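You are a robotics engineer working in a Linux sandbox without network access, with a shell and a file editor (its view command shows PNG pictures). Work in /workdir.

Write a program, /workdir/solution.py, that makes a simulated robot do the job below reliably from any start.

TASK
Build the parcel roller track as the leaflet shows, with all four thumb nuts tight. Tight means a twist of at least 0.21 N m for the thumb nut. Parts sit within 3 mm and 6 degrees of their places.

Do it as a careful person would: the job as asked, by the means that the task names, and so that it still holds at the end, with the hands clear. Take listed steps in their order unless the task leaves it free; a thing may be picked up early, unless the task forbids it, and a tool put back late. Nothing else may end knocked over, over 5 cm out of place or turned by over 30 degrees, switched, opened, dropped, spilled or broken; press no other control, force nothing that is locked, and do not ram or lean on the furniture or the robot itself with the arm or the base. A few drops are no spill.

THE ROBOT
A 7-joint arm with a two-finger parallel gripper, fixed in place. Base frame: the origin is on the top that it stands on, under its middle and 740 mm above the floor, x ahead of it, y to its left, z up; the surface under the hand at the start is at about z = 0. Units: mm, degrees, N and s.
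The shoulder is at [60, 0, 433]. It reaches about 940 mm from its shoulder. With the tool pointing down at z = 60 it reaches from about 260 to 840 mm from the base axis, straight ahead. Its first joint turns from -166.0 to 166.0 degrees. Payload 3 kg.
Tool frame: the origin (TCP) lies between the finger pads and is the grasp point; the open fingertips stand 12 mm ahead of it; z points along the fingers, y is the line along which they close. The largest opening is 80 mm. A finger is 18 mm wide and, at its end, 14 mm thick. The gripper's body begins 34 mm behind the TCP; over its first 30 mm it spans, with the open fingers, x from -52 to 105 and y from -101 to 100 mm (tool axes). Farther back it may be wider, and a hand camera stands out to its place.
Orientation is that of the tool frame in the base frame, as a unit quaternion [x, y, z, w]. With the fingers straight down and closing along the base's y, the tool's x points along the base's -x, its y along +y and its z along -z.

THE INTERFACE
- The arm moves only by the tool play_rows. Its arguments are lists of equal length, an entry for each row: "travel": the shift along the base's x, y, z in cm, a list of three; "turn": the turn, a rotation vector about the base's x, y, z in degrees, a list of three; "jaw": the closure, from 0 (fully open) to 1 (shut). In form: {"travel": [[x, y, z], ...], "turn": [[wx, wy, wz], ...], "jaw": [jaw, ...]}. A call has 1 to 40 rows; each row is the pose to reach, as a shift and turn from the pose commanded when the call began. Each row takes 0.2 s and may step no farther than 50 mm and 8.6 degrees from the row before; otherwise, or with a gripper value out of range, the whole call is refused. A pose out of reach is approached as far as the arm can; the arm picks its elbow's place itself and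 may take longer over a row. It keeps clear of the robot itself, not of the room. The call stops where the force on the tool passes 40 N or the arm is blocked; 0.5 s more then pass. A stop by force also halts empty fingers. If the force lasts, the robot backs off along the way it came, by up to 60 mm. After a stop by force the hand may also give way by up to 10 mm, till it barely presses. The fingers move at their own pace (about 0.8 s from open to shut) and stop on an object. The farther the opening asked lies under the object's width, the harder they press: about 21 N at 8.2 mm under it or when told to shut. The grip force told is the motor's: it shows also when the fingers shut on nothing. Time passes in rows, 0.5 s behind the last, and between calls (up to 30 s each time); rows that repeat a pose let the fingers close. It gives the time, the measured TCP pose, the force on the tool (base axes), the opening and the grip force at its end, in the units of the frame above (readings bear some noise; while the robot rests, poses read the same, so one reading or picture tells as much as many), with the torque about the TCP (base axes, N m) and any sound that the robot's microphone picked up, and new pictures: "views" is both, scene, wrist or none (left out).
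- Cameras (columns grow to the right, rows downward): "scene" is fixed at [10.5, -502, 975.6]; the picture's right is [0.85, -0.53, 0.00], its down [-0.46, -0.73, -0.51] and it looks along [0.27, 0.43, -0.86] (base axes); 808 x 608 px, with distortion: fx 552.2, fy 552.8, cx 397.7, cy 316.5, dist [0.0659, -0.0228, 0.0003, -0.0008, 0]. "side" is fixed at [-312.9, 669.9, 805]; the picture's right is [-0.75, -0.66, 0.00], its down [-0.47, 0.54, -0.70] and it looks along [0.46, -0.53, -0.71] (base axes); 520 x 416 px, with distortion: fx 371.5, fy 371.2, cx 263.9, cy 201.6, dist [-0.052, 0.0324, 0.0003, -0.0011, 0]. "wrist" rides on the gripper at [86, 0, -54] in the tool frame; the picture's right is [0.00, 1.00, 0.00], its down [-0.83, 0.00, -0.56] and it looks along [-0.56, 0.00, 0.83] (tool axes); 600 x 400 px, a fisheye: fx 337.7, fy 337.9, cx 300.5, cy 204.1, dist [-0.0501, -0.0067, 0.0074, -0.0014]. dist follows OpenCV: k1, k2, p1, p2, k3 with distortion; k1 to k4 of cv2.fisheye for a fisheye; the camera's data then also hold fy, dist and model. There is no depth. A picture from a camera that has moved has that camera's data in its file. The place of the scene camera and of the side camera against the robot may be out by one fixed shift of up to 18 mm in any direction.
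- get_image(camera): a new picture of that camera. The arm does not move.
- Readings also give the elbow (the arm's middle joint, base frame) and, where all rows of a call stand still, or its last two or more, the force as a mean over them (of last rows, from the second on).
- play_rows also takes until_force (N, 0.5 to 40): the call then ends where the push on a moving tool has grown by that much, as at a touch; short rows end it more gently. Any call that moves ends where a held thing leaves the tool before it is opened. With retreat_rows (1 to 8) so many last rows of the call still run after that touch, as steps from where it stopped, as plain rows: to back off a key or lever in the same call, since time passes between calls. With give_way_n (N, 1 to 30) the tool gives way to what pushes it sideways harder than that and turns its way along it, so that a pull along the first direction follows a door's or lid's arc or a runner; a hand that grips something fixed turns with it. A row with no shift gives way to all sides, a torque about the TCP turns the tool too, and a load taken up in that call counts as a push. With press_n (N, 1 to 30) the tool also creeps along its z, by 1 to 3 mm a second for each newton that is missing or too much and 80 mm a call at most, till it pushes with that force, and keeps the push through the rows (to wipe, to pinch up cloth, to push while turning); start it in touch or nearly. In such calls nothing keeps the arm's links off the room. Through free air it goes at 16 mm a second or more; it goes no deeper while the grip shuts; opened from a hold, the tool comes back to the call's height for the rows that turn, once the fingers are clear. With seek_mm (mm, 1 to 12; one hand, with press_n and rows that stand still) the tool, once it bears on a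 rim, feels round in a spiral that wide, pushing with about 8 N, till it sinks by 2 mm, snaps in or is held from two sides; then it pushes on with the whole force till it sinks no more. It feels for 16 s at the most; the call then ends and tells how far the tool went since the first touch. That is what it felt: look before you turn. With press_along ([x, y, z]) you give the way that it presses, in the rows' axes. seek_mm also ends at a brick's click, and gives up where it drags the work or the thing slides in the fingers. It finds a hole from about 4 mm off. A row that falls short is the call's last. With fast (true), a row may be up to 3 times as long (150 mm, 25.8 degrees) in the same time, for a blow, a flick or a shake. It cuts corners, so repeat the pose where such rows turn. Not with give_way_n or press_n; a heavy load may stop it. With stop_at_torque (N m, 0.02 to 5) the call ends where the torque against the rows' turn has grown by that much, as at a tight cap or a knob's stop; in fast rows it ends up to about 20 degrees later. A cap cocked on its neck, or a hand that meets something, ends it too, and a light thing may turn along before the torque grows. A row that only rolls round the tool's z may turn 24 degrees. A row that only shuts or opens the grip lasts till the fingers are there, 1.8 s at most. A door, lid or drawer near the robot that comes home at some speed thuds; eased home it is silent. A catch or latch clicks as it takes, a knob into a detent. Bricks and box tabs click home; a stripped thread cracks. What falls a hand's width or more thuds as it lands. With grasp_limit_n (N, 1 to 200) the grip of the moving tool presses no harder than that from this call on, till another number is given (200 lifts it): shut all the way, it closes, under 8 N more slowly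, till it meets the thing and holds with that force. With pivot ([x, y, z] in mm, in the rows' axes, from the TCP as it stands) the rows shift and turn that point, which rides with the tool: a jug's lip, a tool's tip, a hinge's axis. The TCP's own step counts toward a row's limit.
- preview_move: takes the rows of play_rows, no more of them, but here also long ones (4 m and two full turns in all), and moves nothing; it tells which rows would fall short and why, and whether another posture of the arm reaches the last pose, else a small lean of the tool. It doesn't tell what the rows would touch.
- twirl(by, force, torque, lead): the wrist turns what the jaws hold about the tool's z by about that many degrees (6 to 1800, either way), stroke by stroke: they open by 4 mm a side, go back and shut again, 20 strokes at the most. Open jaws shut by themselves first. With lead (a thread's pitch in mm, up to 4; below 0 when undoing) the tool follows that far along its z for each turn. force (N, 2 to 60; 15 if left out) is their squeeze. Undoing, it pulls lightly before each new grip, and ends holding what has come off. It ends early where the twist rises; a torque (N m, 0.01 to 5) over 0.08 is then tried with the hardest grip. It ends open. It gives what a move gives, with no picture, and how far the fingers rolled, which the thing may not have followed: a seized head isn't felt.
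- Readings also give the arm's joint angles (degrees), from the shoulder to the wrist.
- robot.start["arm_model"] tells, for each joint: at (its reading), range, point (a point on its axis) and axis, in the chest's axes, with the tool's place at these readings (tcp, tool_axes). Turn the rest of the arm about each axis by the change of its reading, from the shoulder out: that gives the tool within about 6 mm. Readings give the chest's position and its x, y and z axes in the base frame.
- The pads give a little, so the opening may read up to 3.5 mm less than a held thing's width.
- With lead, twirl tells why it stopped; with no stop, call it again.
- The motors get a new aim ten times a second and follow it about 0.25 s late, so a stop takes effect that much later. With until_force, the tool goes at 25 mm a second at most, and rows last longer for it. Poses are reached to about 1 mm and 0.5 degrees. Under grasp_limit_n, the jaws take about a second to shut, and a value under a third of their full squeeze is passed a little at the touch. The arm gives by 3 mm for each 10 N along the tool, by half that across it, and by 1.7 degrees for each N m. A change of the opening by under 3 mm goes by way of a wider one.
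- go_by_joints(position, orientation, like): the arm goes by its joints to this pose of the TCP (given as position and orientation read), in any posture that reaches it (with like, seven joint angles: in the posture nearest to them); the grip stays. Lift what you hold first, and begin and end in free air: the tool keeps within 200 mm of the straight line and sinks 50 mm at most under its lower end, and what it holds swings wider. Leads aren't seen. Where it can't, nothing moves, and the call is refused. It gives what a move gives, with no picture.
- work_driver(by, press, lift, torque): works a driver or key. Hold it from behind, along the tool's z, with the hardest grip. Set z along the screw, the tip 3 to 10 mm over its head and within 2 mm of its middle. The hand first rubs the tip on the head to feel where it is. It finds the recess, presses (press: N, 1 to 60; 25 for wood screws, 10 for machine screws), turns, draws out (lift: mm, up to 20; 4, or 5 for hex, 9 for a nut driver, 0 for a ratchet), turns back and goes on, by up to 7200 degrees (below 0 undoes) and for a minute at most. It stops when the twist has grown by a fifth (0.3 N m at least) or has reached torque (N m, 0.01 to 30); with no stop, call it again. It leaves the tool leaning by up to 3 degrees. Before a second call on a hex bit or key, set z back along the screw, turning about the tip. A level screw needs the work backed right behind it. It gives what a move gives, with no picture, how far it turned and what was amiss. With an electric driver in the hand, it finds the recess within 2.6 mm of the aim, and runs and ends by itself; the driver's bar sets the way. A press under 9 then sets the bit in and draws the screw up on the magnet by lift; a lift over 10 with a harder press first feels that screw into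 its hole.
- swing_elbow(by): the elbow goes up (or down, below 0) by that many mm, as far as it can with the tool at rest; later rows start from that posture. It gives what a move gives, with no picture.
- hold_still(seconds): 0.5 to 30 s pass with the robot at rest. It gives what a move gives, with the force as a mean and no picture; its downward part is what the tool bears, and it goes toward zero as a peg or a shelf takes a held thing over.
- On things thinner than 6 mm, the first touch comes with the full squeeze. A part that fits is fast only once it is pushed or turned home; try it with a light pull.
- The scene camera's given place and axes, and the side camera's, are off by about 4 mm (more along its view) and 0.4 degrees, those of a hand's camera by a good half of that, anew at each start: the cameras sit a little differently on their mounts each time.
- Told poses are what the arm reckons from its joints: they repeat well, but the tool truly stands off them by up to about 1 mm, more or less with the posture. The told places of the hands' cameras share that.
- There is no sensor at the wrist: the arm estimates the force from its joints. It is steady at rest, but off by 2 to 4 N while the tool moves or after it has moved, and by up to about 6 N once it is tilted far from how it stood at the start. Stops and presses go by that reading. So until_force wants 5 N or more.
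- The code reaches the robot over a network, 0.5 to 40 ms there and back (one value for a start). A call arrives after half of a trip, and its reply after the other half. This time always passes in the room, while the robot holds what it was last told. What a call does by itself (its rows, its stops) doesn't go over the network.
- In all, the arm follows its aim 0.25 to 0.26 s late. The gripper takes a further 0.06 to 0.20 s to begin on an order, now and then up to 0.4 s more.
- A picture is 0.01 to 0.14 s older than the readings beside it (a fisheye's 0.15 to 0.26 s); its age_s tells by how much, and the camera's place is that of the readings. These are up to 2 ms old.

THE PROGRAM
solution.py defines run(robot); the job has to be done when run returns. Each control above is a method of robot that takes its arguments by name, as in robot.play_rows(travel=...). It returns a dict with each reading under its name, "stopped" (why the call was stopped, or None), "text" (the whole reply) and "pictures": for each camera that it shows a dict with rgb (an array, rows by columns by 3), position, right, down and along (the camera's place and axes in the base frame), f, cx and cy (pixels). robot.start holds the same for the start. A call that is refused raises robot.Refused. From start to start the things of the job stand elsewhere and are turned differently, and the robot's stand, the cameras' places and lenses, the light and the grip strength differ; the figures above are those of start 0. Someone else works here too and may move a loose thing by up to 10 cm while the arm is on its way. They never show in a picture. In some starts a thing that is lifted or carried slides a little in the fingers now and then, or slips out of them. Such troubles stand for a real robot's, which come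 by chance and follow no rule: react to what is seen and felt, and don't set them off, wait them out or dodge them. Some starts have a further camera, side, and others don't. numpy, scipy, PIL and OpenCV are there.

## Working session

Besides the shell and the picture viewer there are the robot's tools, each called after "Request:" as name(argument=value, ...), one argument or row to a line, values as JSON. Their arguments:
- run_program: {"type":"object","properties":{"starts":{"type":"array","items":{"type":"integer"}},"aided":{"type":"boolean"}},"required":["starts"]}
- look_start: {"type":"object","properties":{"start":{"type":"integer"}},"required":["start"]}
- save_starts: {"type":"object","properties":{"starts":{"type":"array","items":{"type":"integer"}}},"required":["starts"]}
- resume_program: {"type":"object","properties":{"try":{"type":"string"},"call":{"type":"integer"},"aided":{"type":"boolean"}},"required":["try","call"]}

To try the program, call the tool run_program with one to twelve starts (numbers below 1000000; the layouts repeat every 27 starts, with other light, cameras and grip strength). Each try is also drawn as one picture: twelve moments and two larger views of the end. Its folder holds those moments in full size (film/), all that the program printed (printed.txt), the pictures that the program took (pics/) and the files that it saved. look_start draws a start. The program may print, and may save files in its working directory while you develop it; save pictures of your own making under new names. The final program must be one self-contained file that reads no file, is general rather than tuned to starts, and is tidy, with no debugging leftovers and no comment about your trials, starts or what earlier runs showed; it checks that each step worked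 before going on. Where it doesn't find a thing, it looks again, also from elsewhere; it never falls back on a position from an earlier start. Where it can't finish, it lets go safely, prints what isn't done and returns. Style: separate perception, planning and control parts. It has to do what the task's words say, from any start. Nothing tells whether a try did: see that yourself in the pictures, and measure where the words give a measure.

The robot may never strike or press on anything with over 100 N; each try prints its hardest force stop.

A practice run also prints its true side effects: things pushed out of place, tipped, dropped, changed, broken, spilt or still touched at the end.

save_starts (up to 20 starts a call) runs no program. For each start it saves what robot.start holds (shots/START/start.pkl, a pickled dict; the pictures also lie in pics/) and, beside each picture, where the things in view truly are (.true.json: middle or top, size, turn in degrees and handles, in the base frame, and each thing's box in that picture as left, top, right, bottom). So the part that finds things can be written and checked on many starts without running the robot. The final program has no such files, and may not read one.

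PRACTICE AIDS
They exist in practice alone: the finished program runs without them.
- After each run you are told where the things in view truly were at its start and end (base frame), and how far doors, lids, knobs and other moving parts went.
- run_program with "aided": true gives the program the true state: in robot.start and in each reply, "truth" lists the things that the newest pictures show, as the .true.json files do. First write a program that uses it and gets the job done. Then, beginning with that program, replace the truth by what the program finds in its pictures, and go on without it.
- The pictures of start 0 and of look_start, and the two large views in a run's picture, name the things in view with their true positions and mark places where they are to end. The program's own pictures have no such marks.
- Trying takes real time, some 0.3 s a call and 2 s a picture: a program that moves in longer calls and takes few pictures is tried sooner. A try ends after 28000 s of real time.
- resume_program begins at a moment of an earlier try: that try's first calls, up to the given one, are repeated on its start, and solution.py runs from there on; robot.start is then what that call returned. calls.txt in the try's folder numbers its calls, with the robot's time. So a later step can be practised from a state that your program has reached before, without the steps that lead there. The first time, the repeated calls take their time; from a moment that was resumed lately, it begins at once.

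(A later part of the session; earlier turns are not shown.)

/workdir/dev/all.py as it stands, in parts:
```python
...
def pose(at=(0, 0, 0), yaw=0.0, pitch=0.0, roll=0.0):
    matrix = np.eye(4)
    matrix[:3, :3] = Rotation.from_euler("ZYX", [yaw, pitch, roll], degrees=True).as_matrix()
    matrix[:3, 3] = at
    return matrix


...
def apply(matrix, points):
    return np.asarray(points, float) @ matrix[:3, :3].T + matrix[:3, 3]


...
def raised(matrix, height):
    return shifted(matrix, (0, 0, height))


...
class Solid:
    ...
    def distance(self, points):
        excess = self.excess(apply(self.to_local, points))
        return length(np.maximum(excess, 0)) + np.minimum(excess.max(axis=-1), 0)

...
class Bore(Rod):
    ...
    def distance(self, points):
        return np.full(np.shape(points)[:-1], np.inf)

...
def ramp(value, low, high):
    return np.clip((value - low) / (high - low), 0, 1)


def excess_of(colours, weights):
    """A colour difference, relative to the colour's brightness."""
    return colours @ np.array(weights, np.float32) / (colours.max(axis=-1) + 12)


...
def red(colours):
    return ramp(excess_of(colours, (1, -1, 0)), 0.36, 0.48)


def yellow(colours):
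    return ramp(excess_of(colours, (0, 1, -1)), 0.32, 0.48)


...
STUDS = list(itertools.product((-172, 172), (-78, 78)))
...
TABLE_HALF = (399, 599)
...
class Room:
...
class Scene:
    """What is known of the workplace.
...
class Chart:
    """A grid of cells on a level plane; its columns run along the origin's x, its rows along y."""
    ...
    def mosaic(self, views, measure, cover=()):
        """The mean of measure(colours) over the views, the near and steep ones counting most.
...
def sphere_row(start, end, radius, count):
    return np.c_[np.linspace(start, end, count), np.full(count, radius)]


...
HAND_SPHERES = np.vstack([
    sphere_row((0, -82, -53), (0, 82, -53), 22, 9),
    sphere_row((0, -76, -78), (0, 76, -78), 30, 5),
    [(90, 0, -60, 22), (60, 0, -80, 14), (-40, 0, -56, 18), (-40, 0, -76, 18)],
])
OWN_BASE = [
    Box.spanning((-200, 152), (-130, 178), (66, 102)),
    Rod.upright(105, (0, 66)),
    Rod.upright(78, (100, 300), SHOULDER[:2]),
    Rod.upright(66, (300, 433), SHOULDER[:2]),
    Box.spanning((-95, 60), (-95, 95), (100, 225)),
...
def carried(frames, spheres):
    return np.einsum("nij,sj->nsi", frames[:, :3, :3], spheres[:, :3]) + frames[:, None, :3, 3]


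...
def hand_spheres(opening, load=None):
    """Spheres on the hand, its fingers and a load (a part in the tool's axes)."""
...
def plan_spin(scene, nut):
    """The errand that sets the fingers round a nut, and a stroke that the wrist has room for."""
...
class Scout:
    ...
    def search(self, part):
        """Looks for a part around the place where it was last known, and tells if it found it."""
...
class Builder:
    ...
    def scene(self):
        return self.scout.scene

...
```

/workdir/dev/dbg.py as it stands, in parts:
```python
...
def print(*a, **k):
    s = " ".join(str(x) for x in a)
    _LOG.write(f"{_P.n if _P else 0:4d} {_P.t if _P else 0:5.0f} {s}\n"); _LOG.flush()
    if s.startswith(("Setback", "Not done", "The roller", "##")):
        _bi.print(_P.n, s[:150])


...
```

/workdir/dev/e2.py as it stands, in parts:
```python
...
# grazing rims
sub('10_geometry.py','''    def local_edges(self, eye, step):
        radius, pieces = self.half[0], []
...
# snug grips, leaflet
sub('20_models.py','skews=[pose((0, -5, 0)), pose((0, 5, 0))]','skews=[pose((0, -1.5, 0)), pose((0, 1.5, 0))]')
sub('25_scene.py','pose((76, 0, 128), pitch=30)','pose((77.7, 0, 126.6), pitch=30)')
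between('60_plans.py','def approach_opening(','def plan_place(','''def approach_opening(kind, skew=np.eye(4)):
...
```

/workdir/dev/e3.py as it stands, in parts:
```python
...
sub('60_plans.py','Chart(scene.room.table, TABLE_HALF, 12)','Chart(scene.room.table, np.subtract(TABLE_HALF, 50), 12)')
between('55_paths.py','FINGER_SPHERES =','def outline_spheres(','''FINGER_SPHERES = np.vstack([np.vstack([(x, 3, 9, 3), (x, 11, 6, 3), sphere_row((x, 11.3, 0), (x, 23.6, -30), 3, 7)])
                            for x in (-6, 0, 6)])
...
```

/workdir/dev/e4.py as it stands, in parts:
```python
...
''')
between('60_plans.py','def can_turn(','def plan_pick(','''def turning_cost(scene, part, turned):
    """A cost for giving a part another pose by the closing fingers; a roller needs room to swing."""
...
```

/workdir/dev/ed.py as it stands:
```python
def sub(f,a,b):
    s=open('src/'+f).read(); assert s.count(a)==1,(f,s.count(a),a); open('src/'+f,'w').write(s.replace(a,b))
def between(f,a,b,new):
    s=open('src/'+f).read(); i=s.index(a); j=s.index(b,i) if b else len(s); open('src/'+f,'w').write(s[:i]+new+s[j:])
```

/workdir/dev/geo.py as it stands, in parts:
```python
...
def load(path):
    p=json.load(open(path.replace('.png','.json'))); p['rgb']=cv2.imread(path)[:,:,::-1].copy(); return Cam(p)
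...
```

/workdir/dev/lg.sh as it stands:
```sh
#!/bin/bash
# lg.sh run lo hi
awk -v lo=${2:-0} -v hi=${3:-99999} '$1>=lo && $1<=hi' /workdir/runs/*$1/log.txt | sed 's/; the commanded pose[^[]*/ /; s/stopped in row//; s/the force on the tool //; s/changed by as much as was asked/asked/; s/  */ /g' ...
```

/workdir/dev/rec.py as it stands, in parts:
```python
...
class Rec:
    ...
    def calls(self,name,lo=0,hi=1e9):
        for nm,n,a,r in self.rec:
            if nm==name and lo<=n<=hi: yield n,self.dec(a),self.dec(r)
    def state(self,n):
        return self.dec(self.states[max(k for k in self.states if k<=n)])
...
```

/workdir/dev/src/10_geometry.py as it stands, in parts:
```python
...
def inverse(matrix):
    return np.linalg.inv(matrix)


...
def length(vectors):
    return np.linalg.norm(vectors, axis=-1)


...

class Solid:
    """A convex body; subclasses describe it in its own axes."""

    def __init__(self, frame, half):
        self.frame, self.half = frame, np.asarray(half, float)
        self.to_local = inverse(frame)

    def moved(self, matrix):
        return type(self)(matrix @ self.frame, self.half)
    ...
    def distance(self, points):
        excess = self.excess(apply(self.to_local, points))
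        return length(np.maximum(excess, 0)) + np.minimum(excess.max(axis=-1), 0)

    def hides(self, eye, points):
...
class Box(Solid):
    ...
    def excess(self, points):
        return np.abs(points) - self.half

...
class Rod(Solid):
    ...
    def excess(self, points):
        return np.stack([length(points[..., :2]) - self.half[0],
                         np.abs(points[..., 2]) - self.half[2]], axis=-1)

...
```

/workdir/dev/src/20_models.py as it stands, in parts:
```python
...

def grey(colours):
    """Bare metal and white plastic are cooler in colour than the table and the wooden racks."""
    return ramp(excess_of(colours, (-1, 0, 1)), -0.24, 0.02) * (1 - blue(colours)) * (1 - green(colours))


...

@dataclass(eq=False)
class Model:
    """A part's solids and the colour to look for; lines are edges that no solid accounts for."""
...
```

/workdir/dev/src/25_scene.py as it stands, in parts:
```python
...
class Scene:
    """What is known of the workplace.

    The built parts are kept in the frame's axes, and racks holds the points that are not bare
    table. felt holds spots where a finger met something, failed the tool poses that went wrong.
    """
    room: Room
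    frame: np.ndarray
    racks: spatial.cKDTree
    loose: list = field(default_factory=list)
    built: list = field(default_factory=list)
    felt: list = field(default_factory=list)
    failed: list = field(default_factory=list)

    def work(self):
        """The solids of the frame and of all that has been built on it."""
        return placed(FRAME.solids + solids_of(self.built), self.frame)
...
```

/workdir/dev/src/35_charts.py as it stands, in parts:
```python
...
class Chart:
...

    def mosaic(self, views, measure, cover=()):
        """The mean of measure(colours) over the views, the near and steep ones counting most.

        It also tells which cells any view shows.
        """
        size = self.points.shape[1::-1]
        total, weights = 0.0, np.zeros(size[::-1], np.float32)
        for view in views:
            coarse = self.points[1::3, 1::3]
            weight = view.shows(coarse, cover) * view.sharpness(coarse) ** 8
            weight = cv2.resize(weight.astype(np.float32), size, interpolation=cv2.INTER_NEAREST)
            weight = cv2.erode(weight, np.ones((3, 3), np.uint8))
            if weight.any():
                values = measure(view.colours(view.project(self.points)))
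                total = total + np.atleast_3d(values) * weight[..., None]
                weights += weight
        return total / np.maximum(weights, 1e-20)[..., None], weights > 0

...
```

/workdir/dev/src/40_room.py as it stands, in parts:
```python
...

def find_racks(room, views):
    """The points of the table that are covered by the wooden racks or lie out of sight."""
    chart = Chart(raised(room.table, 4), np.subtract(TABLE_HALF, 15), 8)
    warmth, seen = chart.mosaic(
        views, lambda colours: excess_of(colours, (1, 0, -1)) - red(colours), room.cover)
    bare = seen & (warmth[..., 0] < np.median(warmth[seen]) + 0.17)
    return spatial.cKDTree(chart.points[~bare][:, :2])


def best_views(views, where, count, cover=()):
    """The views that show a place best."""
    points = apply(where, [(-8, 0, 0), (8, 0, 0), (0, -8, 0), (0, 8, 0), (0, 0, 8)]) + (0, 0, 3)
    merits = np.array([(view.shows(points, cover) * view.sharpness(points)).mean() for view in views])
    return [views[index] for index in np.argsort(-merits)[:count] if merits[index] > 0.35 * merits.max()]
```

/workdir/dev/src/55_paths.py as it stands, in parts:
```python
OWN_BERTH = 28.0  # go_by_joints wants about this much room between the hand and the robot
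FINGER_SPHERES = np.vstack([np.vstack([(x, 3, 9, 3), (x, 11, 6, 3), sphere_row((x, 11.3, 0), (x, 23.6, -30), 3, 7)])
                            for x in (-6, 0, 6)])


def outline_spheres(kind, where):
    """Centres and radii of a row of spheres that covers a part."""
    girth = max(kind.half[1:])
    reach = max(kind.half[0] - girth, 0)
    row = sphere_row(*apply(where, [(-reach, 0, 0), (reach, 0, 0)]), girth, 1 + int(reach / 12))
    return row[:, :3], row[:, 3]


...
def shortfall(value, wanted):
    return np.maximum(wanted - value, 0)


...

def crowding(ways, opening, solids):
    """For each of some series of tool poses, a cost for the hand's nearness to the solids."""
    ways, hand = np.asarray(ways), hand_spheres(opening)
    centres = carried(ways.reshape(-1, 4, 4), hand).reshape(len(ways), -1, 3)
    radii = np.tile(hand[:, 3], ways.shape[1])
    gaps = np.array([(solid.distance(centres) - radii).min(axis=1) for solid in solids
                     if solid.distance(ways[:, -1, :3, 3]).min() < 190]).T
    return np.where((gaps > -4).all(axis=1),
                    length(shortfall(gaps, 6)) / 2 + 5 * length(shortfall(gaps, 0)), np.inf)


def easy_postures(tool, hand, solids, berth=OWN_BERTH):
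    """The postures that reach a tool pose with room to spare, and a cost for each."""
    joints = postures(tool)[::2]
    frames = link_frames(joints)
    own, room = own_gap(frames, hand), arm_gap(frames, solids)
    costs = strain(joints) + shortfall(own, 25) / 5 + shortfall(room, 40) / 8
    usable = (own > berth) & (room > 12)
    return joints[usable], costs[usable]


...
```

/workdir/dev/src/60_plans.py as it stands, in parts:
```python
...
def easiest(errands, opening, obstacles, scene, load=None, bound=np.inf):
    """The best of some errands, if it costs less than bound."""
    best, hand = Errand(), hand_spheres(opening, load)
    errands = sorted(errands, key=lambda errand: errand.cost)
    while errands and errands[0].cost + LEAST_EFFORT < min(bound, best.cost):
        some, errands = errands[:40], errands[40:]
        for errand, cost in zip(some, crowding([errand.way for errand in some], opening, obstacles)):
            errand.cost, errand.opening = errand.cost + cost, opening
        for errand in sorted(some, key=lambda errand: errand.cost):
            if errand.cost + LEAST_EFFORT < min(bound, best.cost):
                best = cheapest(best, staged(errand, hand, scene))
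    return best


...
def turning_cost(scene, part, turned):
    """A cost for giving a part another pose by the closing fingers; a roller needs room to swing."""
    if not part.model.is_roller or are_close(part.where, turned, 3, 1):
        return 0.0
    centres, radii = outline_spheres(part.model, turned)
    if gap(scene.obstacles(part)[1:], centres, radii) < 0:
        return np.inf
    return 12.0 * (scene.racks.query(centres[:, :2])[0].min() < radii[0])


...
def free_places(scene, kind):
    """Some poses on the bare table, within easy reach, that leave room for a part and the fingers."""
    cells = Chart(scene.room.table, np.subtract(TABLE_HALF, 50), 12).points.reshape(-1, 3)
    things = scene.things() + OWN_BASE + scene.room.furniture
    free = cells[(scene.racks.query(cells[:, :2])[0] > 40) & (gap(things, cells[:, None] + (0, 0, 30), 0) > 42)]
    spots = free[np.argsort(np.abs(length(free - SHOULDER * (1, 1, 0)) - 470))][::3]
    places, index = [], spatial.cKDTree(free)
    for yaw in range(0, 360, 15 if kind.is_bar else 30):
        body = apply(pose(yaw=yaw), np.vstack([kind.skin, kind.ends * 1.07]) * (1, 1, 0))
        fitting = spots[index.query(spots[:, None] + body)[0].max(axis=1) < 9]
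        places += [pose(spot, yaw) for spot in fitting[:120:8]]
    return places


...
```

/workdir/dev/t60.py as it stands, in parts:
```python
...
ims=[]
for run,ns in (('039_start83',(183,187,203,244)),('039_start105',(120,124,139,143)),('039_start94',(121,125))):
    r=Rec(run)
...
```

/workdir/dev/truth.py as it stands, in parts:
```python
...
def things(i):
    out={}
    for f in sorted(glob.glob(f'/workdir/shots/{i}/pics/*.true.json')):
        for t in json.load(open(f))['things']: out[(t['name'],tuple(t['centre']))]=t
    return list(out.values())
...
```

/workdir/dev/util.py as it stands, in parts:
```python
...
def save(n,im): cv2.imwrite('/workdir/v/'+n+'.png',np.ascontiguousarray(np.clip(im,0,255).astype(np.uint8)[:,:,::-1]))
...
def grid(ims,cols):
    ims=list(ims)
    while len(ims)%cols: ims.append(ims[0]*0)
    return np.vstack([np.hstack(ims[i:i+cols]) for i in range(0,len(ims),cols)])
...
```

```bash
cd /workdir; ls runs/039_start86 | head; sed -n '2786,2800p' runs/039_start86/calls.txt | cut -c1-260
```

```text
calls.txt
film
film.png
log.txt
pics
printed.txt
rec.pkl
solution.py
2786 3883.3 s go_by_joints
2787 3885.6 s go_by_joints
2788 3888.0 s go_by_joints
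2789 3889.1 s play_rows
2790 3890.7 s play_rows
2791 3891.4 s play_rows
2792 3892.5 s play_rows
2793 3893.7 s play_rows
2794 3894.8 s play_rows
2795 3895.6 s play_rows
2796 3897.6 s go_by_joints
2797 3899.5 s go_by_joints
2798 3901.4 s go_by_joints
2799 3902.1 s play_rows
2800 3905.2 s go_by_joints
```

```bash
cd /workdir/dev; cat > t61.py <<'E'
from rec import *
r=Rec('039_start86')
seen=0
for n in sorted(r.truth):
    T=r.truth[n] or []
    if isinstance(T,dict): 
        if n==1052: print(T.keys())
        T=T.get('things',T)
    ts=[t for t in T if 'nut' in t['name']]
    if ts and n>800 and seen<6: print(n,ts); seen+=1
E
OMP_NUM_THREADS=1 python3 t61.py | cut -c1-700; ./lg.sh 039_start86 829 1045 150; tail -c 600 /workdir/runs/039_start86/printed.txt; ./lg.sh 039_start86 1 100 150 | grep -v 'see\|held\|frame'|head -8
```

```text
 829 1450 gauge [ 0.5 1.2 -0.1] 0.43
 829 1450 seat [-0.8 -1.5 7.8 0. -0. -0. ] 0.59
 829 1450 tighten 120 [ 60. 32. 1. 124. -2. 24. 32.]
 919 1593 stop: 5: the torque grew by the amount asked [326.8 492. 93.6]
 928 1607 stop: 4: the torque grew by the amount asked [326.9 491.5 92.9]
 937 1621 stop: 5: the torque grew by the amount asked [327.5 492.2 93.9]
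 953 1644 stop: 4: the torque grew by the amount asked [328.4 492.1 93.2]
 959 1653 strokes 27 120 0 35.3 [ 66. 38. -4. 121. 7. 21. 86.]
 966 1661 frame 2.6 0.45
 969 1668 gauge [-1.1 1. -0.2] 0.47
 969 1668 seat [-0.7 -1.6 -0.3 0. -0. -0. ] 0.55
 972 1673 seat again [-0.6 -2. 0.1 0. 0. -0. ] 0.53
 972 1673 Setback: a nut is not tight yet.
 973 1674 tighten 120 [ 59. 32. 2. 123. -2. 25. 32.]
1004 1727 stop: 7: the torque grew by the amount asked [330.8 492.1 94.1]
1008 1732 stop: 3: the torque grew by the amount asked [328.7 491.7 93.7]
1022 1753 stop: 3: the torque grew by the amount asked [328.9 491.8 94. ]
1031 1767 stop: 5: the torque grew by the amount asked [330.2 492.6 93.8]
1036 1772 stop: 3: the torque grew by the amount asked [329.3 491.4 94.2]
1041 1777 stop: 3: the torque grew by the amount asked [329.2 491.7 94.1]
1042 1779 strokes 14 120 3 35.3 [ 42. 40. 16. 120. -26. 23. -11.]
ight yet.
2823 Setback: a nut is not tight yet.
2842 Setback: a nut is not tight yet.
2861 Setback: a nut is not tight yet.
2877 Setback: a nut is not tight yet.
2893 Setback: a nut is not tight yet.
2909 Setback: a nut is not tight yet.
2925 Setback: a nut is not tight yet.
2941 Setback: a nut is not tight yet.
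2957 Setback: a nut is not tight yet.
2976 Setback: a nut is not tight yet.
2995 Setback: a nut is not tight yet.
3014 Setback: a nut is not tight yet.
3015 Not done: a thumb nut is not in its place.
3015 Not done: a thumb nut is not tight.
3015 ## robot 4234 s, real 7648 s, cpu 209 s
 34 52 survey [252.7 318.7 -0. -90. 0. 0. ] ['gu66', 'gu52', 'ke68', 'ke64', 'br47', 'br44', 'st51', 'st50', 'st48', 'st48', 'st46', 'en37', 'th69', '
 39 81 gauge [-0.4 -0.2 -0.2] 0.5
 39 81 steel roller [-140. 0. 34.]
 41 85 pick 1 [-0. 4. 0.] 1 36 [ 98. 30. -2. 138. -1. 11. 55.]
 47 95 miss [-0.2 0.1 0.4]
 48 96 gap 29.6
 50 99 place 1 4 [ 68. 26. -0. 136. 1. 18. 67.]
 58 114 wiggled to -5.4
```

```bash
cd /workdir/dev; cat > t62.py <<'E'
from rec import *
R=pickle.load(open('rooms2.pkl','rb'))
for n in range(54,81):
    room=Room(*R[n][:2]); F=R[n][2]; sc=Scene(room,F,None); out=[]
    for s in STUDS:
        nut=F@pose((*s,83.5)); e=plan_spin(sc,nut)
        out.append(f"({nut[0,3]:.0f},{nut[1,3]:.0f}) {e.stroke:.0f} c{e.cost:.0f} p{OWN_BASE[0].distance(nut[:3,3]):.0f}")
    print(n%27,' | '.join(out),flush=True)
E
OMP_NUM_THREADS=1 python3 t62.py
```

```text
0 (236,307) 120 c3 p154 | (392,307) 120 c2 p272 | (236,-37) 90 c7 p84 | (392,-37) 120 c4 p240
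1 (207,300) 120 c4 p134 | (362,316) 120 c2 p251 | (241,-42) 120 c6 p89 | (396,-27) 120 c4 p244
2 (227,328) 120 c2 p168 | (383,326) 120 c2 p275 | (223,-16) 60 c9 p71 | (379,-18) 120 c5 p227
3 (221,417) 120 c2 p248 | (377,417) 120 c2 p328 | (222,73) 90 c7 p70 | (378,73) 120 c4 p226
4 (240,433) 120 c2 p270 | (396,438) 120 c2 p357 | (250,90) 120 c6 p98 | (406,94) 120 c3 p254
5 (173,490) 120 c2 p313 | (329,490) 120 c2 p359 | (174,146) 30 c21 p22 | (330,146) 120 c5 p178
6 (309,329) 120 c2 p218 | (460,290) 90 c4 p328 | (223,-4) 60 c9 p71 | (374,-43) 120 c5 p222
7 (240,315) 120 c3 p163 | (395,305) 120 c2 p275 | (218,-28) 60 c12 p66 | (374,-38) 120 c5 p222
8 (228,431) 120 c2 p264 | (384,436) 120 c2 p347 | (239,87) 120 c6 p87 | (395,92) 120 c3 p243
9 (223,343) 120 c2 p180 | (379,339) 120 c2 p279 | (215,-1) 60 c13 p63 | (371,-5) 120 c5 p219
10 (286,322) 120 c2 p197 | (442,314) 120 c2 p320 | (268,-21) 120 c6 p116 | (424,-29) 120 c2 p272
11 (222,417) 120 c2 p249 | (378,417) 120 c2 p329 | (222,73) 90 c7 p70 | (378,73) 120 c4 p226
12 (194,519) 120 c2 p344 | (349,529) 120 c2 p403 | (216,176) 120 c5 p64 | (372,186) 120 c3 p220
13 (516,221) 120 c2 p366 | (623,108) 120 c2 p471 | (267,-16) 120 c6 p115 | (374,-129) 120 c4 p222
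14 (264,487) 120 c2 p329 | (420,490) 120 c2 p412 | (271,143) 120 c5 p119 | (427,146) 120 c2 p275
15 (281,316) 120 c2 p189 | (436,305) 120 c2 p311 | (256,-27) 120 c6 p104 | (411,-39) 120 c3 p259
16 (257,480) 120 c2 p320 | (412,464) 120 c2 p387 | (223,138) 120 c6 p71 | (378,122) 120 c4 p226
17 (368,43) 120 c5 p216 | (212,38) 60 c13 p60 | (356,387) 120 c2 p292 | (200,382) 120 c2 p209
18 (242,416) 120 c2 p254 | (398,405) 120 c2 p335 | (219,73) 90 c8 p67 | (375,62) 120 c5 p223
19 (264,423) 120 c2 p269 | (420,436) 120 c2 p372 | (293,80) 120 c5 p141 | (449,93) 120 c2 p297
20 (434,139) 120 c2 p282 | (550,35) 120 c2 p398 | (205,-117) 90 c7 p53 | (321,-221) 120 c3 p192
21 (288,386) 120 c2 p248 | (441,357) 120 c2 p340 | (224,48) 90 c8 p72 | (377,19) 120 c5 p225
22 (223,432) 120 c2 p264 | (379,431) 120 c2 p340 | (221,88) 90 c7 p69 | (377,87) 120 c4 p225
23 (218,436) 120 c2 p266 | (374,441) 120 c2 p344 | (230,92) 120 c6 p78 | (386,97) 120 c4 p234
24 (248,510) 120 c2 p345 | (404,521) 120 c2 p426 | (273,167) 120 c5 p121 | (429,178) 120 c2 p277
25 (306,441) 120 c2 p305 | (459,409) 90 c3 p384 | (236,104) 120 c6 p84 | (388,72) 120 c4 p236
26 (250,205) 120 c5 p102 | (406,210) 120 c2 p256 | (261,-139) 120 c5 p109 | (417,-134) 120 c2 p265
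```

```bash
cd /workdir/dev; cat > t63.py <<'E'
from rec import *
import re,sys
for run in ('039_start83','039_start105','039_start94'):
    r=Rec(run); op=0; last=None; print(run); done=set()
    for l in open(r.dir+'/log.txt'):
        n=int(l.split()[0])
        if ' pick ' in l: op=float(re.search(r'\] +\d+ +(\d+) ',l).group(1)); pk=l[l.index('['):l.index(']')+1]; first=True
        if 'stop:' in l and first and n>(120 if run!='039_start83' else 150):
            first=False
            p=np.array(re.findall(r'-?\d+\.\d*',l[l.rindex('['):]),float)
            T=r.tools[max(k for k in r.tools if k<n)][0].copy(); T[:3,3]=p
            if p[2]>60: continue
            h=hand_spheres(op); c=apply(T,h[:,:3]); low=c[:,2]-h[:,3]; nh=len(HAND_SPHERES)
            a=low[:nh].argmin(); b=nh+low[nh:].argmin()
            print(n,re.sub(' +',' ',pk),op,'hand',c[a,:2].round(),low[a].round(1),'finger',c[b,:2].round(),low[b].round(1))
E
OMP_NUM_THREADS=1 python3 t63.py; python3 -c "
from truth import *
print({t['name'] for i in range(27) for t in things(i)})"
```

```text
039_start83
{'spacer', 'end stop', 'brake roller', 'keeper bar', 'track frame', 'guide rail', 'steel roller'}Traceback (most recent call last):
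  File "/workdir/dev/t63.py", line 6, in <module>
    n=int(l.split()[0])
ValueError: invalid literal for int() with base 10: 'heard:'
```

```bash
cd /workdir/dev; cat > t64.py <<'E'
from rec import *
ims=[]
for run in ('039_start83','039_start105'):
    r=Rec(run); vs=next(r.calls('find_parts'))[1][4]; sc=r.state(100)[0]
    ch=Chart(raised(sc.room.table,8),TABLE_HALF,1.5)
    m,seen=ch.mosaic(vs,lambda c:c,sc.room.cover)
    w,_=ch.mosaic(vs,lambda c:excess_of(c,(1,0,-1))-red(c)-yellow(c),sc.room.cover)
    w=w[...,0]; ims+=[m,np.dstack([255*ramp(w-np.median(w[seen]),0.05,0.25)]*3)]
save('a',grid(ims,4))
E
OMP_NUM_THREADS=1 python3 t64.py
```

```text
(no output)
```

View /workdir/v/a.png

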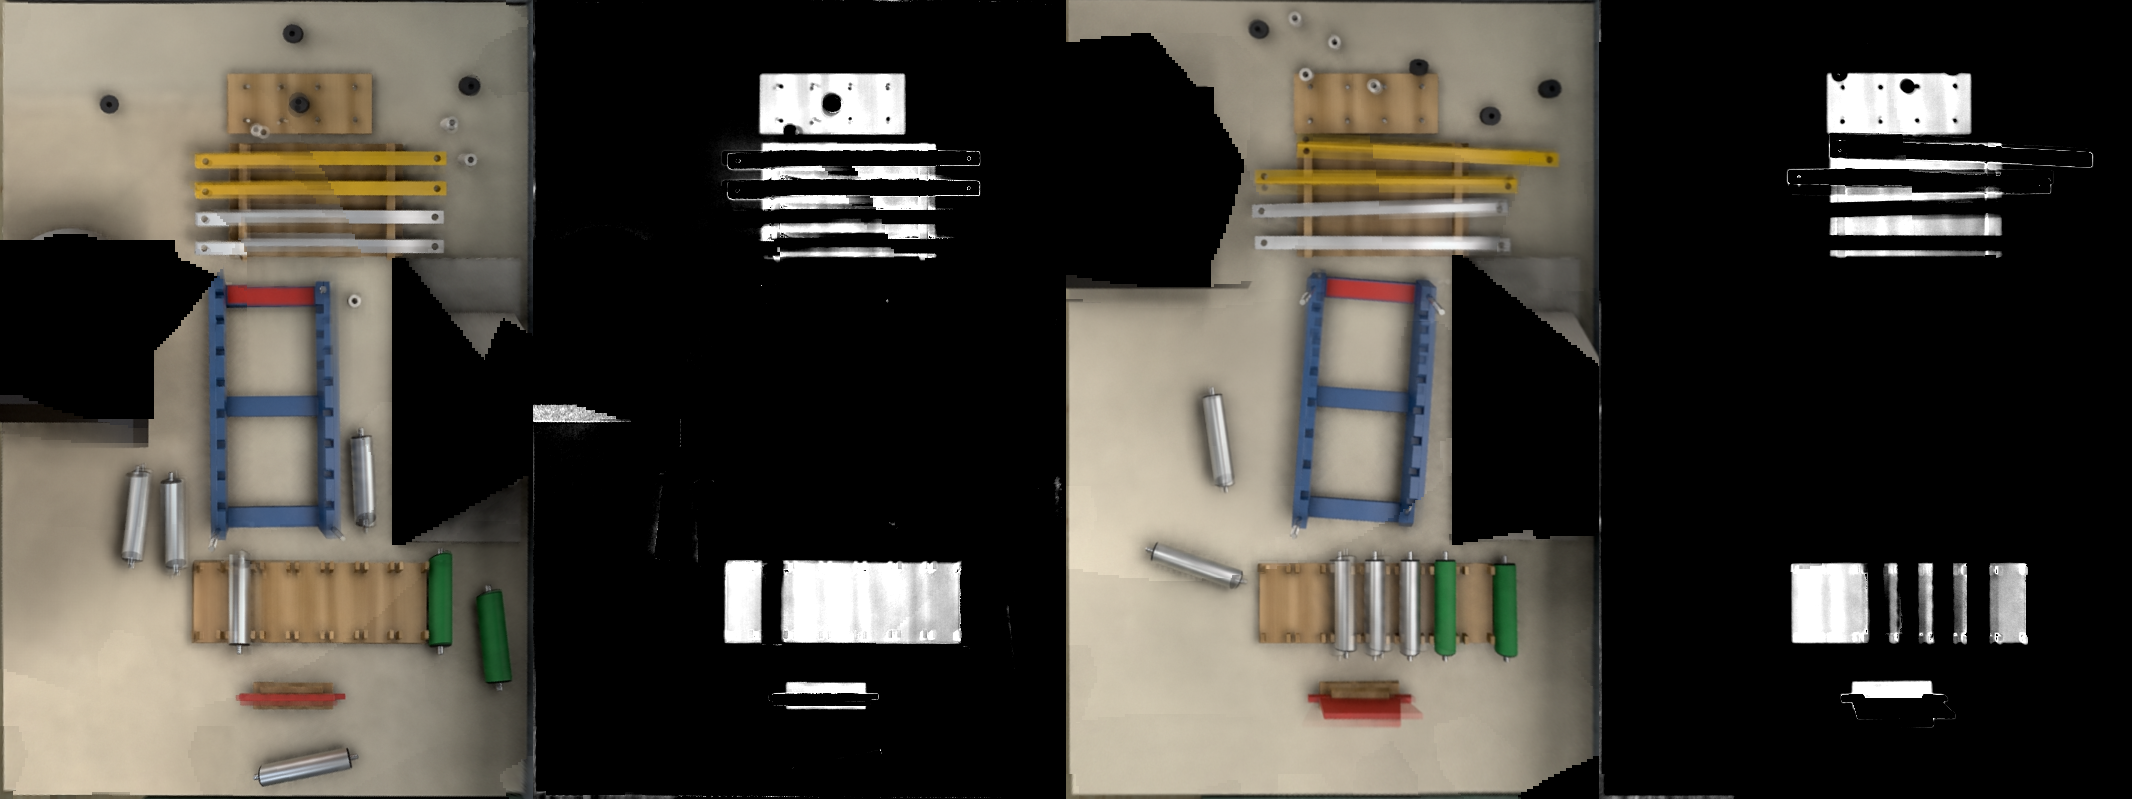

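```bash
cd /workdir/dev; sed -i 's/        n=int(l.split()\[0\])/        if not l.split() or not l.split()[0].isdigit(): continue\n        n=int(l.split()[0])/' t63.py; OMP_NUM_THREADS=1 python3 t63.py; grep -h -A3 sound /workdir/runs/039_start*/log.txt | cut -c1-150 | head -20
```

```text
039_start83
153 [-0. 4. 0.] 36.0 hand [464. 451.] 46.1 finger [531. 445.] 9.7
190 [0. 7.5 0. ] 32.0 hand [520. 517.] 17.0 finger [598. 514.] 12.4
210 [0. 7.5 0. ] 36.0 hand [521. 519.] 17.2 finger [596. 504.] 11.8
228 [22. 7.5 0. ] 32.0 hand [516. 497.] 17.2 finger [593. 494.] 12.7
247 [ 0. 7.5 24. ] 51.0 hand [560. 420.] 21.1 finger [605. 516.] 4.5
265 [-22. 7.5 0. ] 32.0 hand [518. 496.] 17.9 finger [594. 481.] 13.3
283 [43. 7.5 0. ] 32.0 hand [521. 474.] 8.8 finger [598. 471.] 4.2
303 [-43. 7.5 0. ] 36.0 hand [526. 473.] 10.0 finger [601. 469.] 4.3
324 [-0. 7.5 12. ] 32.0 hand [521. 502.] 20.8 finger [599. 499.] 16.3
344 [ 22. 7.5 -12. ] 32.0 hand [521. 481.] 15.8 finger [598. 479.] 11.1
365 [ 0. 7.5 -12. ] 32.0 hand [520. 503.] 19.9 finger [597. 500.] 15.5
385 [-43. 7.5 -12. ] 36.0 hand [520. 490.] 21.7 finger [594. 474.] 16.1
403 [22. 7.5 12. ] 32.0 hand [523. 511.] 19.4 finger [598. 495.] 14.5
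420 [ 0. 7.5 24. ] 32.0 hand [520. 488.] 16.8 finger [598. 497.] 14.5
438 [43. 7.5 12. ] 36.0 hand [520. 490.] 21.4 finger [594. 475.] 16.1
456 [-22. 7.5 -12. ] 32.0 hand [523. 510.] 19.0 finger [599. 495.] 14.7
475 [ 43. 7.5 -12. ] 36.0 hand [524. 461.] 10.3 finger [599. 459.] 4.6
495 [ 22. 7.5 -24. ] 42.0 hand [526. 495.] 22.4 finger [596. 487.] 10.1
517 [ 0. 7.5 -24. ] 32.0 hand [521. 488.] 16.6 finger [598. 497.] 14.8
539 [ 43. 7.5 -12. ] 42.0 hand [531. 489.] 20.6 finger [598. 469.] 5.9
558 [ -0. 7.5 -31. ] 62.0 hand [538. 475.] 23.4 finger [597. 485.] 4.0
576 [22. 7.5 0. ] 42.0 hand [533. 521.] 19.5 finger [599. 490.] 12.1
595 [-22. 7.5 0. ] 42.0 hand [532. 520.] 19.4 finger [598. 489.] 12.4
615 [-43. 7.5 0. ] 42.0 hand [529. 500.] 20.5 finger [595. 469.] 13.3
039_start105
127 [22. 4. 0.] 36.0 hand [450. 635.] 33.3 finger [527. 627.] 11.8
146 [ -0. 4. -12.] 36.0 hand [451. 643.] 33.7 finger [528. 650.] 12.6
165 [ 22. 7.5 -12. ] 36.0 hand [444. 623.] 26.1 finger [517. 627.] 12.8
184 [43. 7.5 12. ] 36.0 hand [443. 631.] 28.4 finger [515. 623.] 14.8
205 [43. 4. 0.] 36.0 hand [447. 616.] 43.6 finger [524. 620.] 22.2
224 [-22. 7.5 -12. ] 32.0 hand [445. 667.] 24.8 finger [519. 672.] 12.7
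245 [ -0. 4. -12.] 36.0 hand [456. 645.] 40.1 finger [529. 651.] 11.1
264 [22. 7.5 0. ] 32.0 hand [443. 636.] 17.4 finger [520. 640.] 12.7
283 [22. 4. 0.] 36.0 hand [450. 638.] 33.6 finger [527. 630.] 12.2
302 [ 0. 7.5 -12. ] 32.0 hand [444. 644.] 24.8 finger [519. 650.] 12.7
323 [ 22. 4. -12.] 32.0 hand [449. 623.] 32.9 finger [528. 628.] 12.4
342 [43. 7.5 12. ] 36.0 hand [442. 629.] 29.2 finger [514. 622.] 15.8
363 [43. 4. 0.] 36.0 hand [446. 615.] 43.8 finger [523. 620.] 22.3
384 [ -0. 4. -24.] 42.0 hand [452. 657.] 38.5 finger [524. 657.] 11.7
403 [43. 4. 0.] 42.0 hand [454. 641.] 34.5 finger [526. 626.] 12.2
424 [0. 7.5 0. ] 36.0 hand [440. 658.] 18.2 finger [516. 651.] 12.6
446 [-22. 7.5 -12. ] 32.0 hand [445. 667.] 25.3 finger [519. 672.] 12.7
466 [0. 7.5 0. ] 51.0 hand [461. 611.] 34.3 finger [526. 638.] 11.4
486 [43. 7.5 0. ] 32.0 hand [437. 614.] 24.8 finger [514. 607.] 20.0
507 [ 22. 7.5 -12. ] 42.0 hand [456. 649.] 40.6 finger [525. 636.] 11.3
528 [ 0. 7.5 -12. ] 42.0 hand [451. 672.] 34.2 finger [524. 657.] 12.5
549 [43. 7.5 0. ] 32.0 hand [458. 615.] 58.9 finger [527. 619.] 22.9
570 [22. 7.5 0. ] 32.0 hand [442. 638.] 16.9 finger [519. 630.] 12.5
591 [22. 4. 0.] 42.0 hand [453. 611.] 33.8 finger [527. 623.] 11.8
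612 [ 22. 7.5 -12. ] 42.0 hand [444. 651.] 27.3 finger [513. 637.] 12.7
039_start94
128 [22. 7.5 12. ] 62.0 hand [534. -10.] 44.3 finger [621.  41.] 11.2
239 [-0. 4. 0.] 36.0 hand [455.  55.] 89.9 finger [415.   8.] 47.0
 108   217    sound 001], [0.0001, -0.0001, 1.0]]
heard: thud
 108   217 Setback: the steel roller slipped out of the fingers.
 113   225    search [(array([445. , 257.4,  15.1,  89.8,  -1.3,  -0.1]), 0.4)]
```

```bash
cd /workdir/dev; cp -r src src_bak_s9; cat > e.py <<'E'
from ed import *
sub('25_scene.py','''@dataclass
class Scene:''','''class Racks:
    """The wooden racks, which are low plates with pegs, on the covered cells of a chart."""

    PLATE, PEGS = 8.0, 23.0

    def __init__(self, chart, covered):
        outside, inside = (np.maximum(ndimage.distance_transform_edt(cells) - 0.5, 0)
                           for cells in (~covered, covered))
        self.chart, self.margins = chart, chart.cell * (outside - inside)

    def margin(self, points):
        """How far the points lie beside the racks, as seen from above."""
        return self.chart.look_up(self.margins, points)

    def distance(self, points, heights):
        return signed_distance(np.stack([self.margin(points), points[..., 2] - heights], axis=-1))


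@dataclass
class Scene:''')
sub('25_scene.py','''    The built parts are kept in the frame's axes, and racks holds the points that are not bare
    table. felt holds spots where a finger met something, failed the tool poses that went wrong.
''','''    The built parts are kept in the frame's axes. felt holds spots where a finger met something,
    and failed the tool poses that went wrong.
''')
sub('25_scene.py','racks: spatial.cKDTree','racks: Racks')
sub('10_geometry.py','''        excess = self.excess(apply(self.to_local, points))
        return length(np.maximum(excess, 0)) + np.minimum(excess.max(axis=-1), 0)
''','''        return signed_distance(self.excess(apply(self.to_local, points)))
''')
sub('10_geometry.py','''class Solid:''','''def signed_distance(excess):
    """The distance from a body, given how far a point lies beyond its bounds along each axis."""
    return length(np.maximum(excess, 0)) + np.minimum(excess.max(axis=-1), 0)


class Solid:''')
sub('35_charts.py','''    def mosaic(self''','''    def look_up(self, layer, points):
        """A layer's values under some points."""
        cells = apply(inverse(self.origin), points - self.points[0, 0] + self.origin[:3, 3]) / self.cell
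        return ndimage.map_coordinates(layer, [cells[..., 1], cells[..., 0]], order=1, mode="nearest")

    def mosaic(self''')
between('40_room.py','def find_racks','def best_views','''def find_racks(room, views):
    """The racks, by their warm colour; the gaps that the parts on them leave are filled in."""
    chart = Chart(raised(room.table, Racks.PLATE), np.subtract(TABLE_HALF, 15), 3)
    warmth, seen = chart.mosaic(views, woodiness, room.cover)
    wood = np.uint8(seen & (warmth[..., 0] > np.median(warmth[seen]) + 0.15))
    wood = cv2.morphologyEx(wood, cv2.MORPH_OPEN, np.ones((3, 3)))
    wood = cv2.morphologyEx(wood, cv2.MORPH_CLOSE, np.ones((21, 21)))
    return Racks(chart, ndimage.binary_fill_holes(wood))


''')
sub('20_models.py','''def grey(colours):''','''def woodiness(colours):
    return excess_of(colours, (1, 0, -1)) - red(colours) - yellow(colours)


def grey(colours):''')
between('55_paths.py','FINGER_SPHERES =','def outline_spheres','''FINGER_SPHERES = np.vstack([
    np.vstack([(x * 7.5, 1.5, 10.5, 1.5), (x * 7.5, 12.5, 10.5, 1.5), (x * 6, 7, 7, 3),
               sphere_row((x * 6, 11.3, 0), (x * 6, 23.6, -30), 3, 7)]) for x in (-1, 0, 1)])


''')
between('55_paths.py','def crowding','def easy_postures','''def crowding(ways, opening, solids, racks):
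    """For each of some series of tool poses, a cost for the hand's nearness to things.

    The fingers may go between the pegs of the racks, but the hand's body stays above them.
    """
    ways, hand = np.asarray(ways), hand_spheres(opening)
    centres = carried(ways.reshape(-1, 4, 4), hand).reshape(*ways.shape[:2], -1, 3)
    heights = np.where(np.arange(len(hand)) < len(HAND_SPHERES), Racks.PEGS, Racks.PLATE)
    distances = [racks.distance(centres, heights)] + [
        solid.distance(centres) for solid in solids if solid.distance(ways[:, -1, :3, 3]).min() < 190]
    gaps = (np.array(distances) - hand[:, 3]).min(axis=(2, 3)).T
    return np.where((gaps > -4).all(axis=1),
                    length(shortfall(gaps, 6)) / 2 + 5 * length(shortfall(gaps, 0)), np.inf)


''')
sub('60_plans.py','''crowding([errand.way for errand in some], opening, obstacles)''','''crowding([errand.way for errand in some], opening, obstacles, scene.racks)''')
sub('60_plans.py','''scene.racks.query(centres[:, :2])[0].min() < radii[0]''','''scene.racks.margin(centres).min() < radii[0]''')
sub('60_plans.py','''scene.racks.query(cells[:, :2])[0] > 40''','''scene.racks.margin(cells) > 40''')
E
python3 e.py; cat t31.py; cat t56.py; ./lg.sh 038_start2 | grep 'pick\|miss\|stop\|roller'
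```

```text
from truth import *
import sys
R=pickle.load(open('rooms2.pkl','rb'))
def scene_of(n):
    _,vs=survey(n); room=Room(*R[n][:2]); sc=Scene(room,R[n][2],find_racks(room,vs)); tp=true_parts(n%27)
    for nm,w,si,s in pickle.load(open(f'inv{n}.pkl','rb')):
        k=NAMED[nm]; p=Part(k,w,k.stances[si],s)
        q=min([q for q in tp if q.model is k],key=lambda q:apart(q.where,w),default=None)
        if q is not None and apart(q.where,w)<15: p.where[:3,3]=q.where[:3,3]
        elif k.is_ring and si==0: p.where[2,3]=k.half[2]+(8 if w[2,3]>k.half[2]+4.5 else 0)
        sc.loose.append(p)
    return sc
def gripof(e):
    a=e.tool@e.held; sk=np.degrees(np.arccos(np.clip(abs(a[:3,0]@e.part.where[:3,0]),0,1))) if e.part.model.is_roller else 0 if e.part.model.is_ring else np.degrees(np.arccos(np.clip(abs(a[:3,1]@e.part.where[:3,1]),0,1)))
    g=inverse(e.held); return f's{g[0,3]:.0f}r{g[2,3]:.0f}p{tilt(g):.0f}t{tilt(e.tool):.0f}k{sk:.0f}'
if __name__=='__main__':
  for n in map(int,sys.argv[1:]):
    n+=54; sc=scene_of(n); t=time.time(); out=[]; H=hand_spheres(40); todo=leaflet_steps()
    while todo:
        stage=[s for s in todo if s.kind is todo[0].kind or s.kind.is_roller]; e=Errand()
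        for p in sc.loose:
            st=next((s for s in stage if s.kind is p.model),None)
            if st and p.model.is_roller and FRAME_BLOCK.moved(sc.frame).distance(p.where[:3,3])<65:
                e=plan_transfer(sc,[p],st)
                if e.part: break
        if not e.part:
            st=todo[0]; e=plan_transfer(sc,[p for p in sc.loose if p.model is st.kind],st)
        p=e.part; todo.remove(st)
        if p is None:
            p=[p for p in sc.loose if p.model is st.kind][0]; e=plan_rescue(sc,p); d=plan_set_down(sc,Part(p.model,e.held),e.width+4) if e.cost<np.inf else Errand()
            out.append(f'[{st.kind.name} {p.where[:3,3].round()} rescue {e.cost:.0f} down {d.cost:.0f} plain {plan_place(sc,st,inverse(pose((0,0,st.kind.rises[0]))@DOWN)).cost:.0f}]')
        else: out.append(f'{e.cost:.0f}'+(gripof(e) if e.cost>17 or not gripof(e).endswith('k0') else ''))
        if e.cost<np.inf and min(plan_look(sc,apply(p.where,x),150,H,other_eye=apply(e.hover,CAMERA_MOUNT[:3,3]))[0] for x in p.model.ends*p.model.is_bar)==np.inf: out.append('NOLOOK')
        sc.loose.remove(p); sc.built.append(Part(st.kind,st.seat))
        if st.kind is THUMB_NUT:
            e=plan_spin(sc,sc.frame@st.seat); out[-1]+=f'/{e.stroke}({e.cost:.0f})'
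    print(n%27,' '.join(out),f'{time.time()-t:.0f}s',flush=True)
from t31 import *
def report(sc,e):
    H=hand_spheres(e.opening); ob=sc.obstacles(e.part); W=np.array(e.way); C=carried(W,H)
    out=[]
    for i,s in enumerate(ob):
        d=s.distance(C)-H[:,3]
        if d.min()<6: k=np.unravel_index(d.argmin(),d.shape); out.append(f'o{i}:{d.min():.1f}(w{k[0]} {H[k[1],:3].round()})')
    return ' '.join(out)
if __name__=='__main__':
  for L,at in ((2,(438,267)),(13,None),(8,(385,772))):
    sc=scene_of(54+L); st=leaflet_steps()[0]
    ps=[p for p in sc.loose if p.model.is_roller]
    p=min(ps,key=lambda p:length(p.where[:2,3]-at)) if at else min(ps,key=lambda p:LEAFLET_BOARD.moved(sc.room.leaflet).distance(p.where[:3,3]))
    sc.loose=[q for q in sc.loose if q is p or not q.model.is_roller]
    print(L,descr(p.where),'leaflet',descr(inverse(sc.room.leaflet)@p.where),'frame',descr(inverse(sc.frame)@p.where),'racks',sc.racks.query(outline_spheres(p.model,p.where)[0][:,:2])[0].round())
    res=[]
    for c,g,sk in grips(p.model):
        if c>40: break
        e=plan_pick(sc,p,g,sk,45-c)
        if e.cost<np.inf: res.append((e.cost+c,c,e,sk,g))
    for tot,c,e,sk,g in sorted(res,key=lambda r:r[0])[:6]: print('  ',round(tot),round(c),gripof(e),descr(sk)[[1,3]],round(e.opening),report(sc,e),e.joints.round())
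 36 73 ## case steel roller [437. 266. 15.] 22
 38 96 pick 15 [0. 7.5 0. ] 12 32 [ 55. 30. -15. 147. 2. -6. -46.]
 45 112 Setback: the steel roller was not where it had been seen.
 48 122 pick 13 [0. 7.5 0. ] 12 36 [ 48. 29. -15. 153. 1. -10. -52.]
 54 134 stop: 12: asked [437.6 209.7 28.6]
 54 134 miss [0.4 1.4 7.2]
 56 136 stop: 4: asked [434.6 209.8 32.4]
 56 136 miss [ 0.4 1.3 11.6]
 59 140 miss [0. 0.6 0.2]
 76 166 ## case brake roller [625. 505. 19.] 17
 80 176 pick 24 [ -0. 4. -24.] 25 62 [ 56. 58. -13. 92. 21. 7. -194.]
 88 195 miss [-0.2 0.2 0.2]
 108 228 The roller track is built and its four nuts are tight.
```

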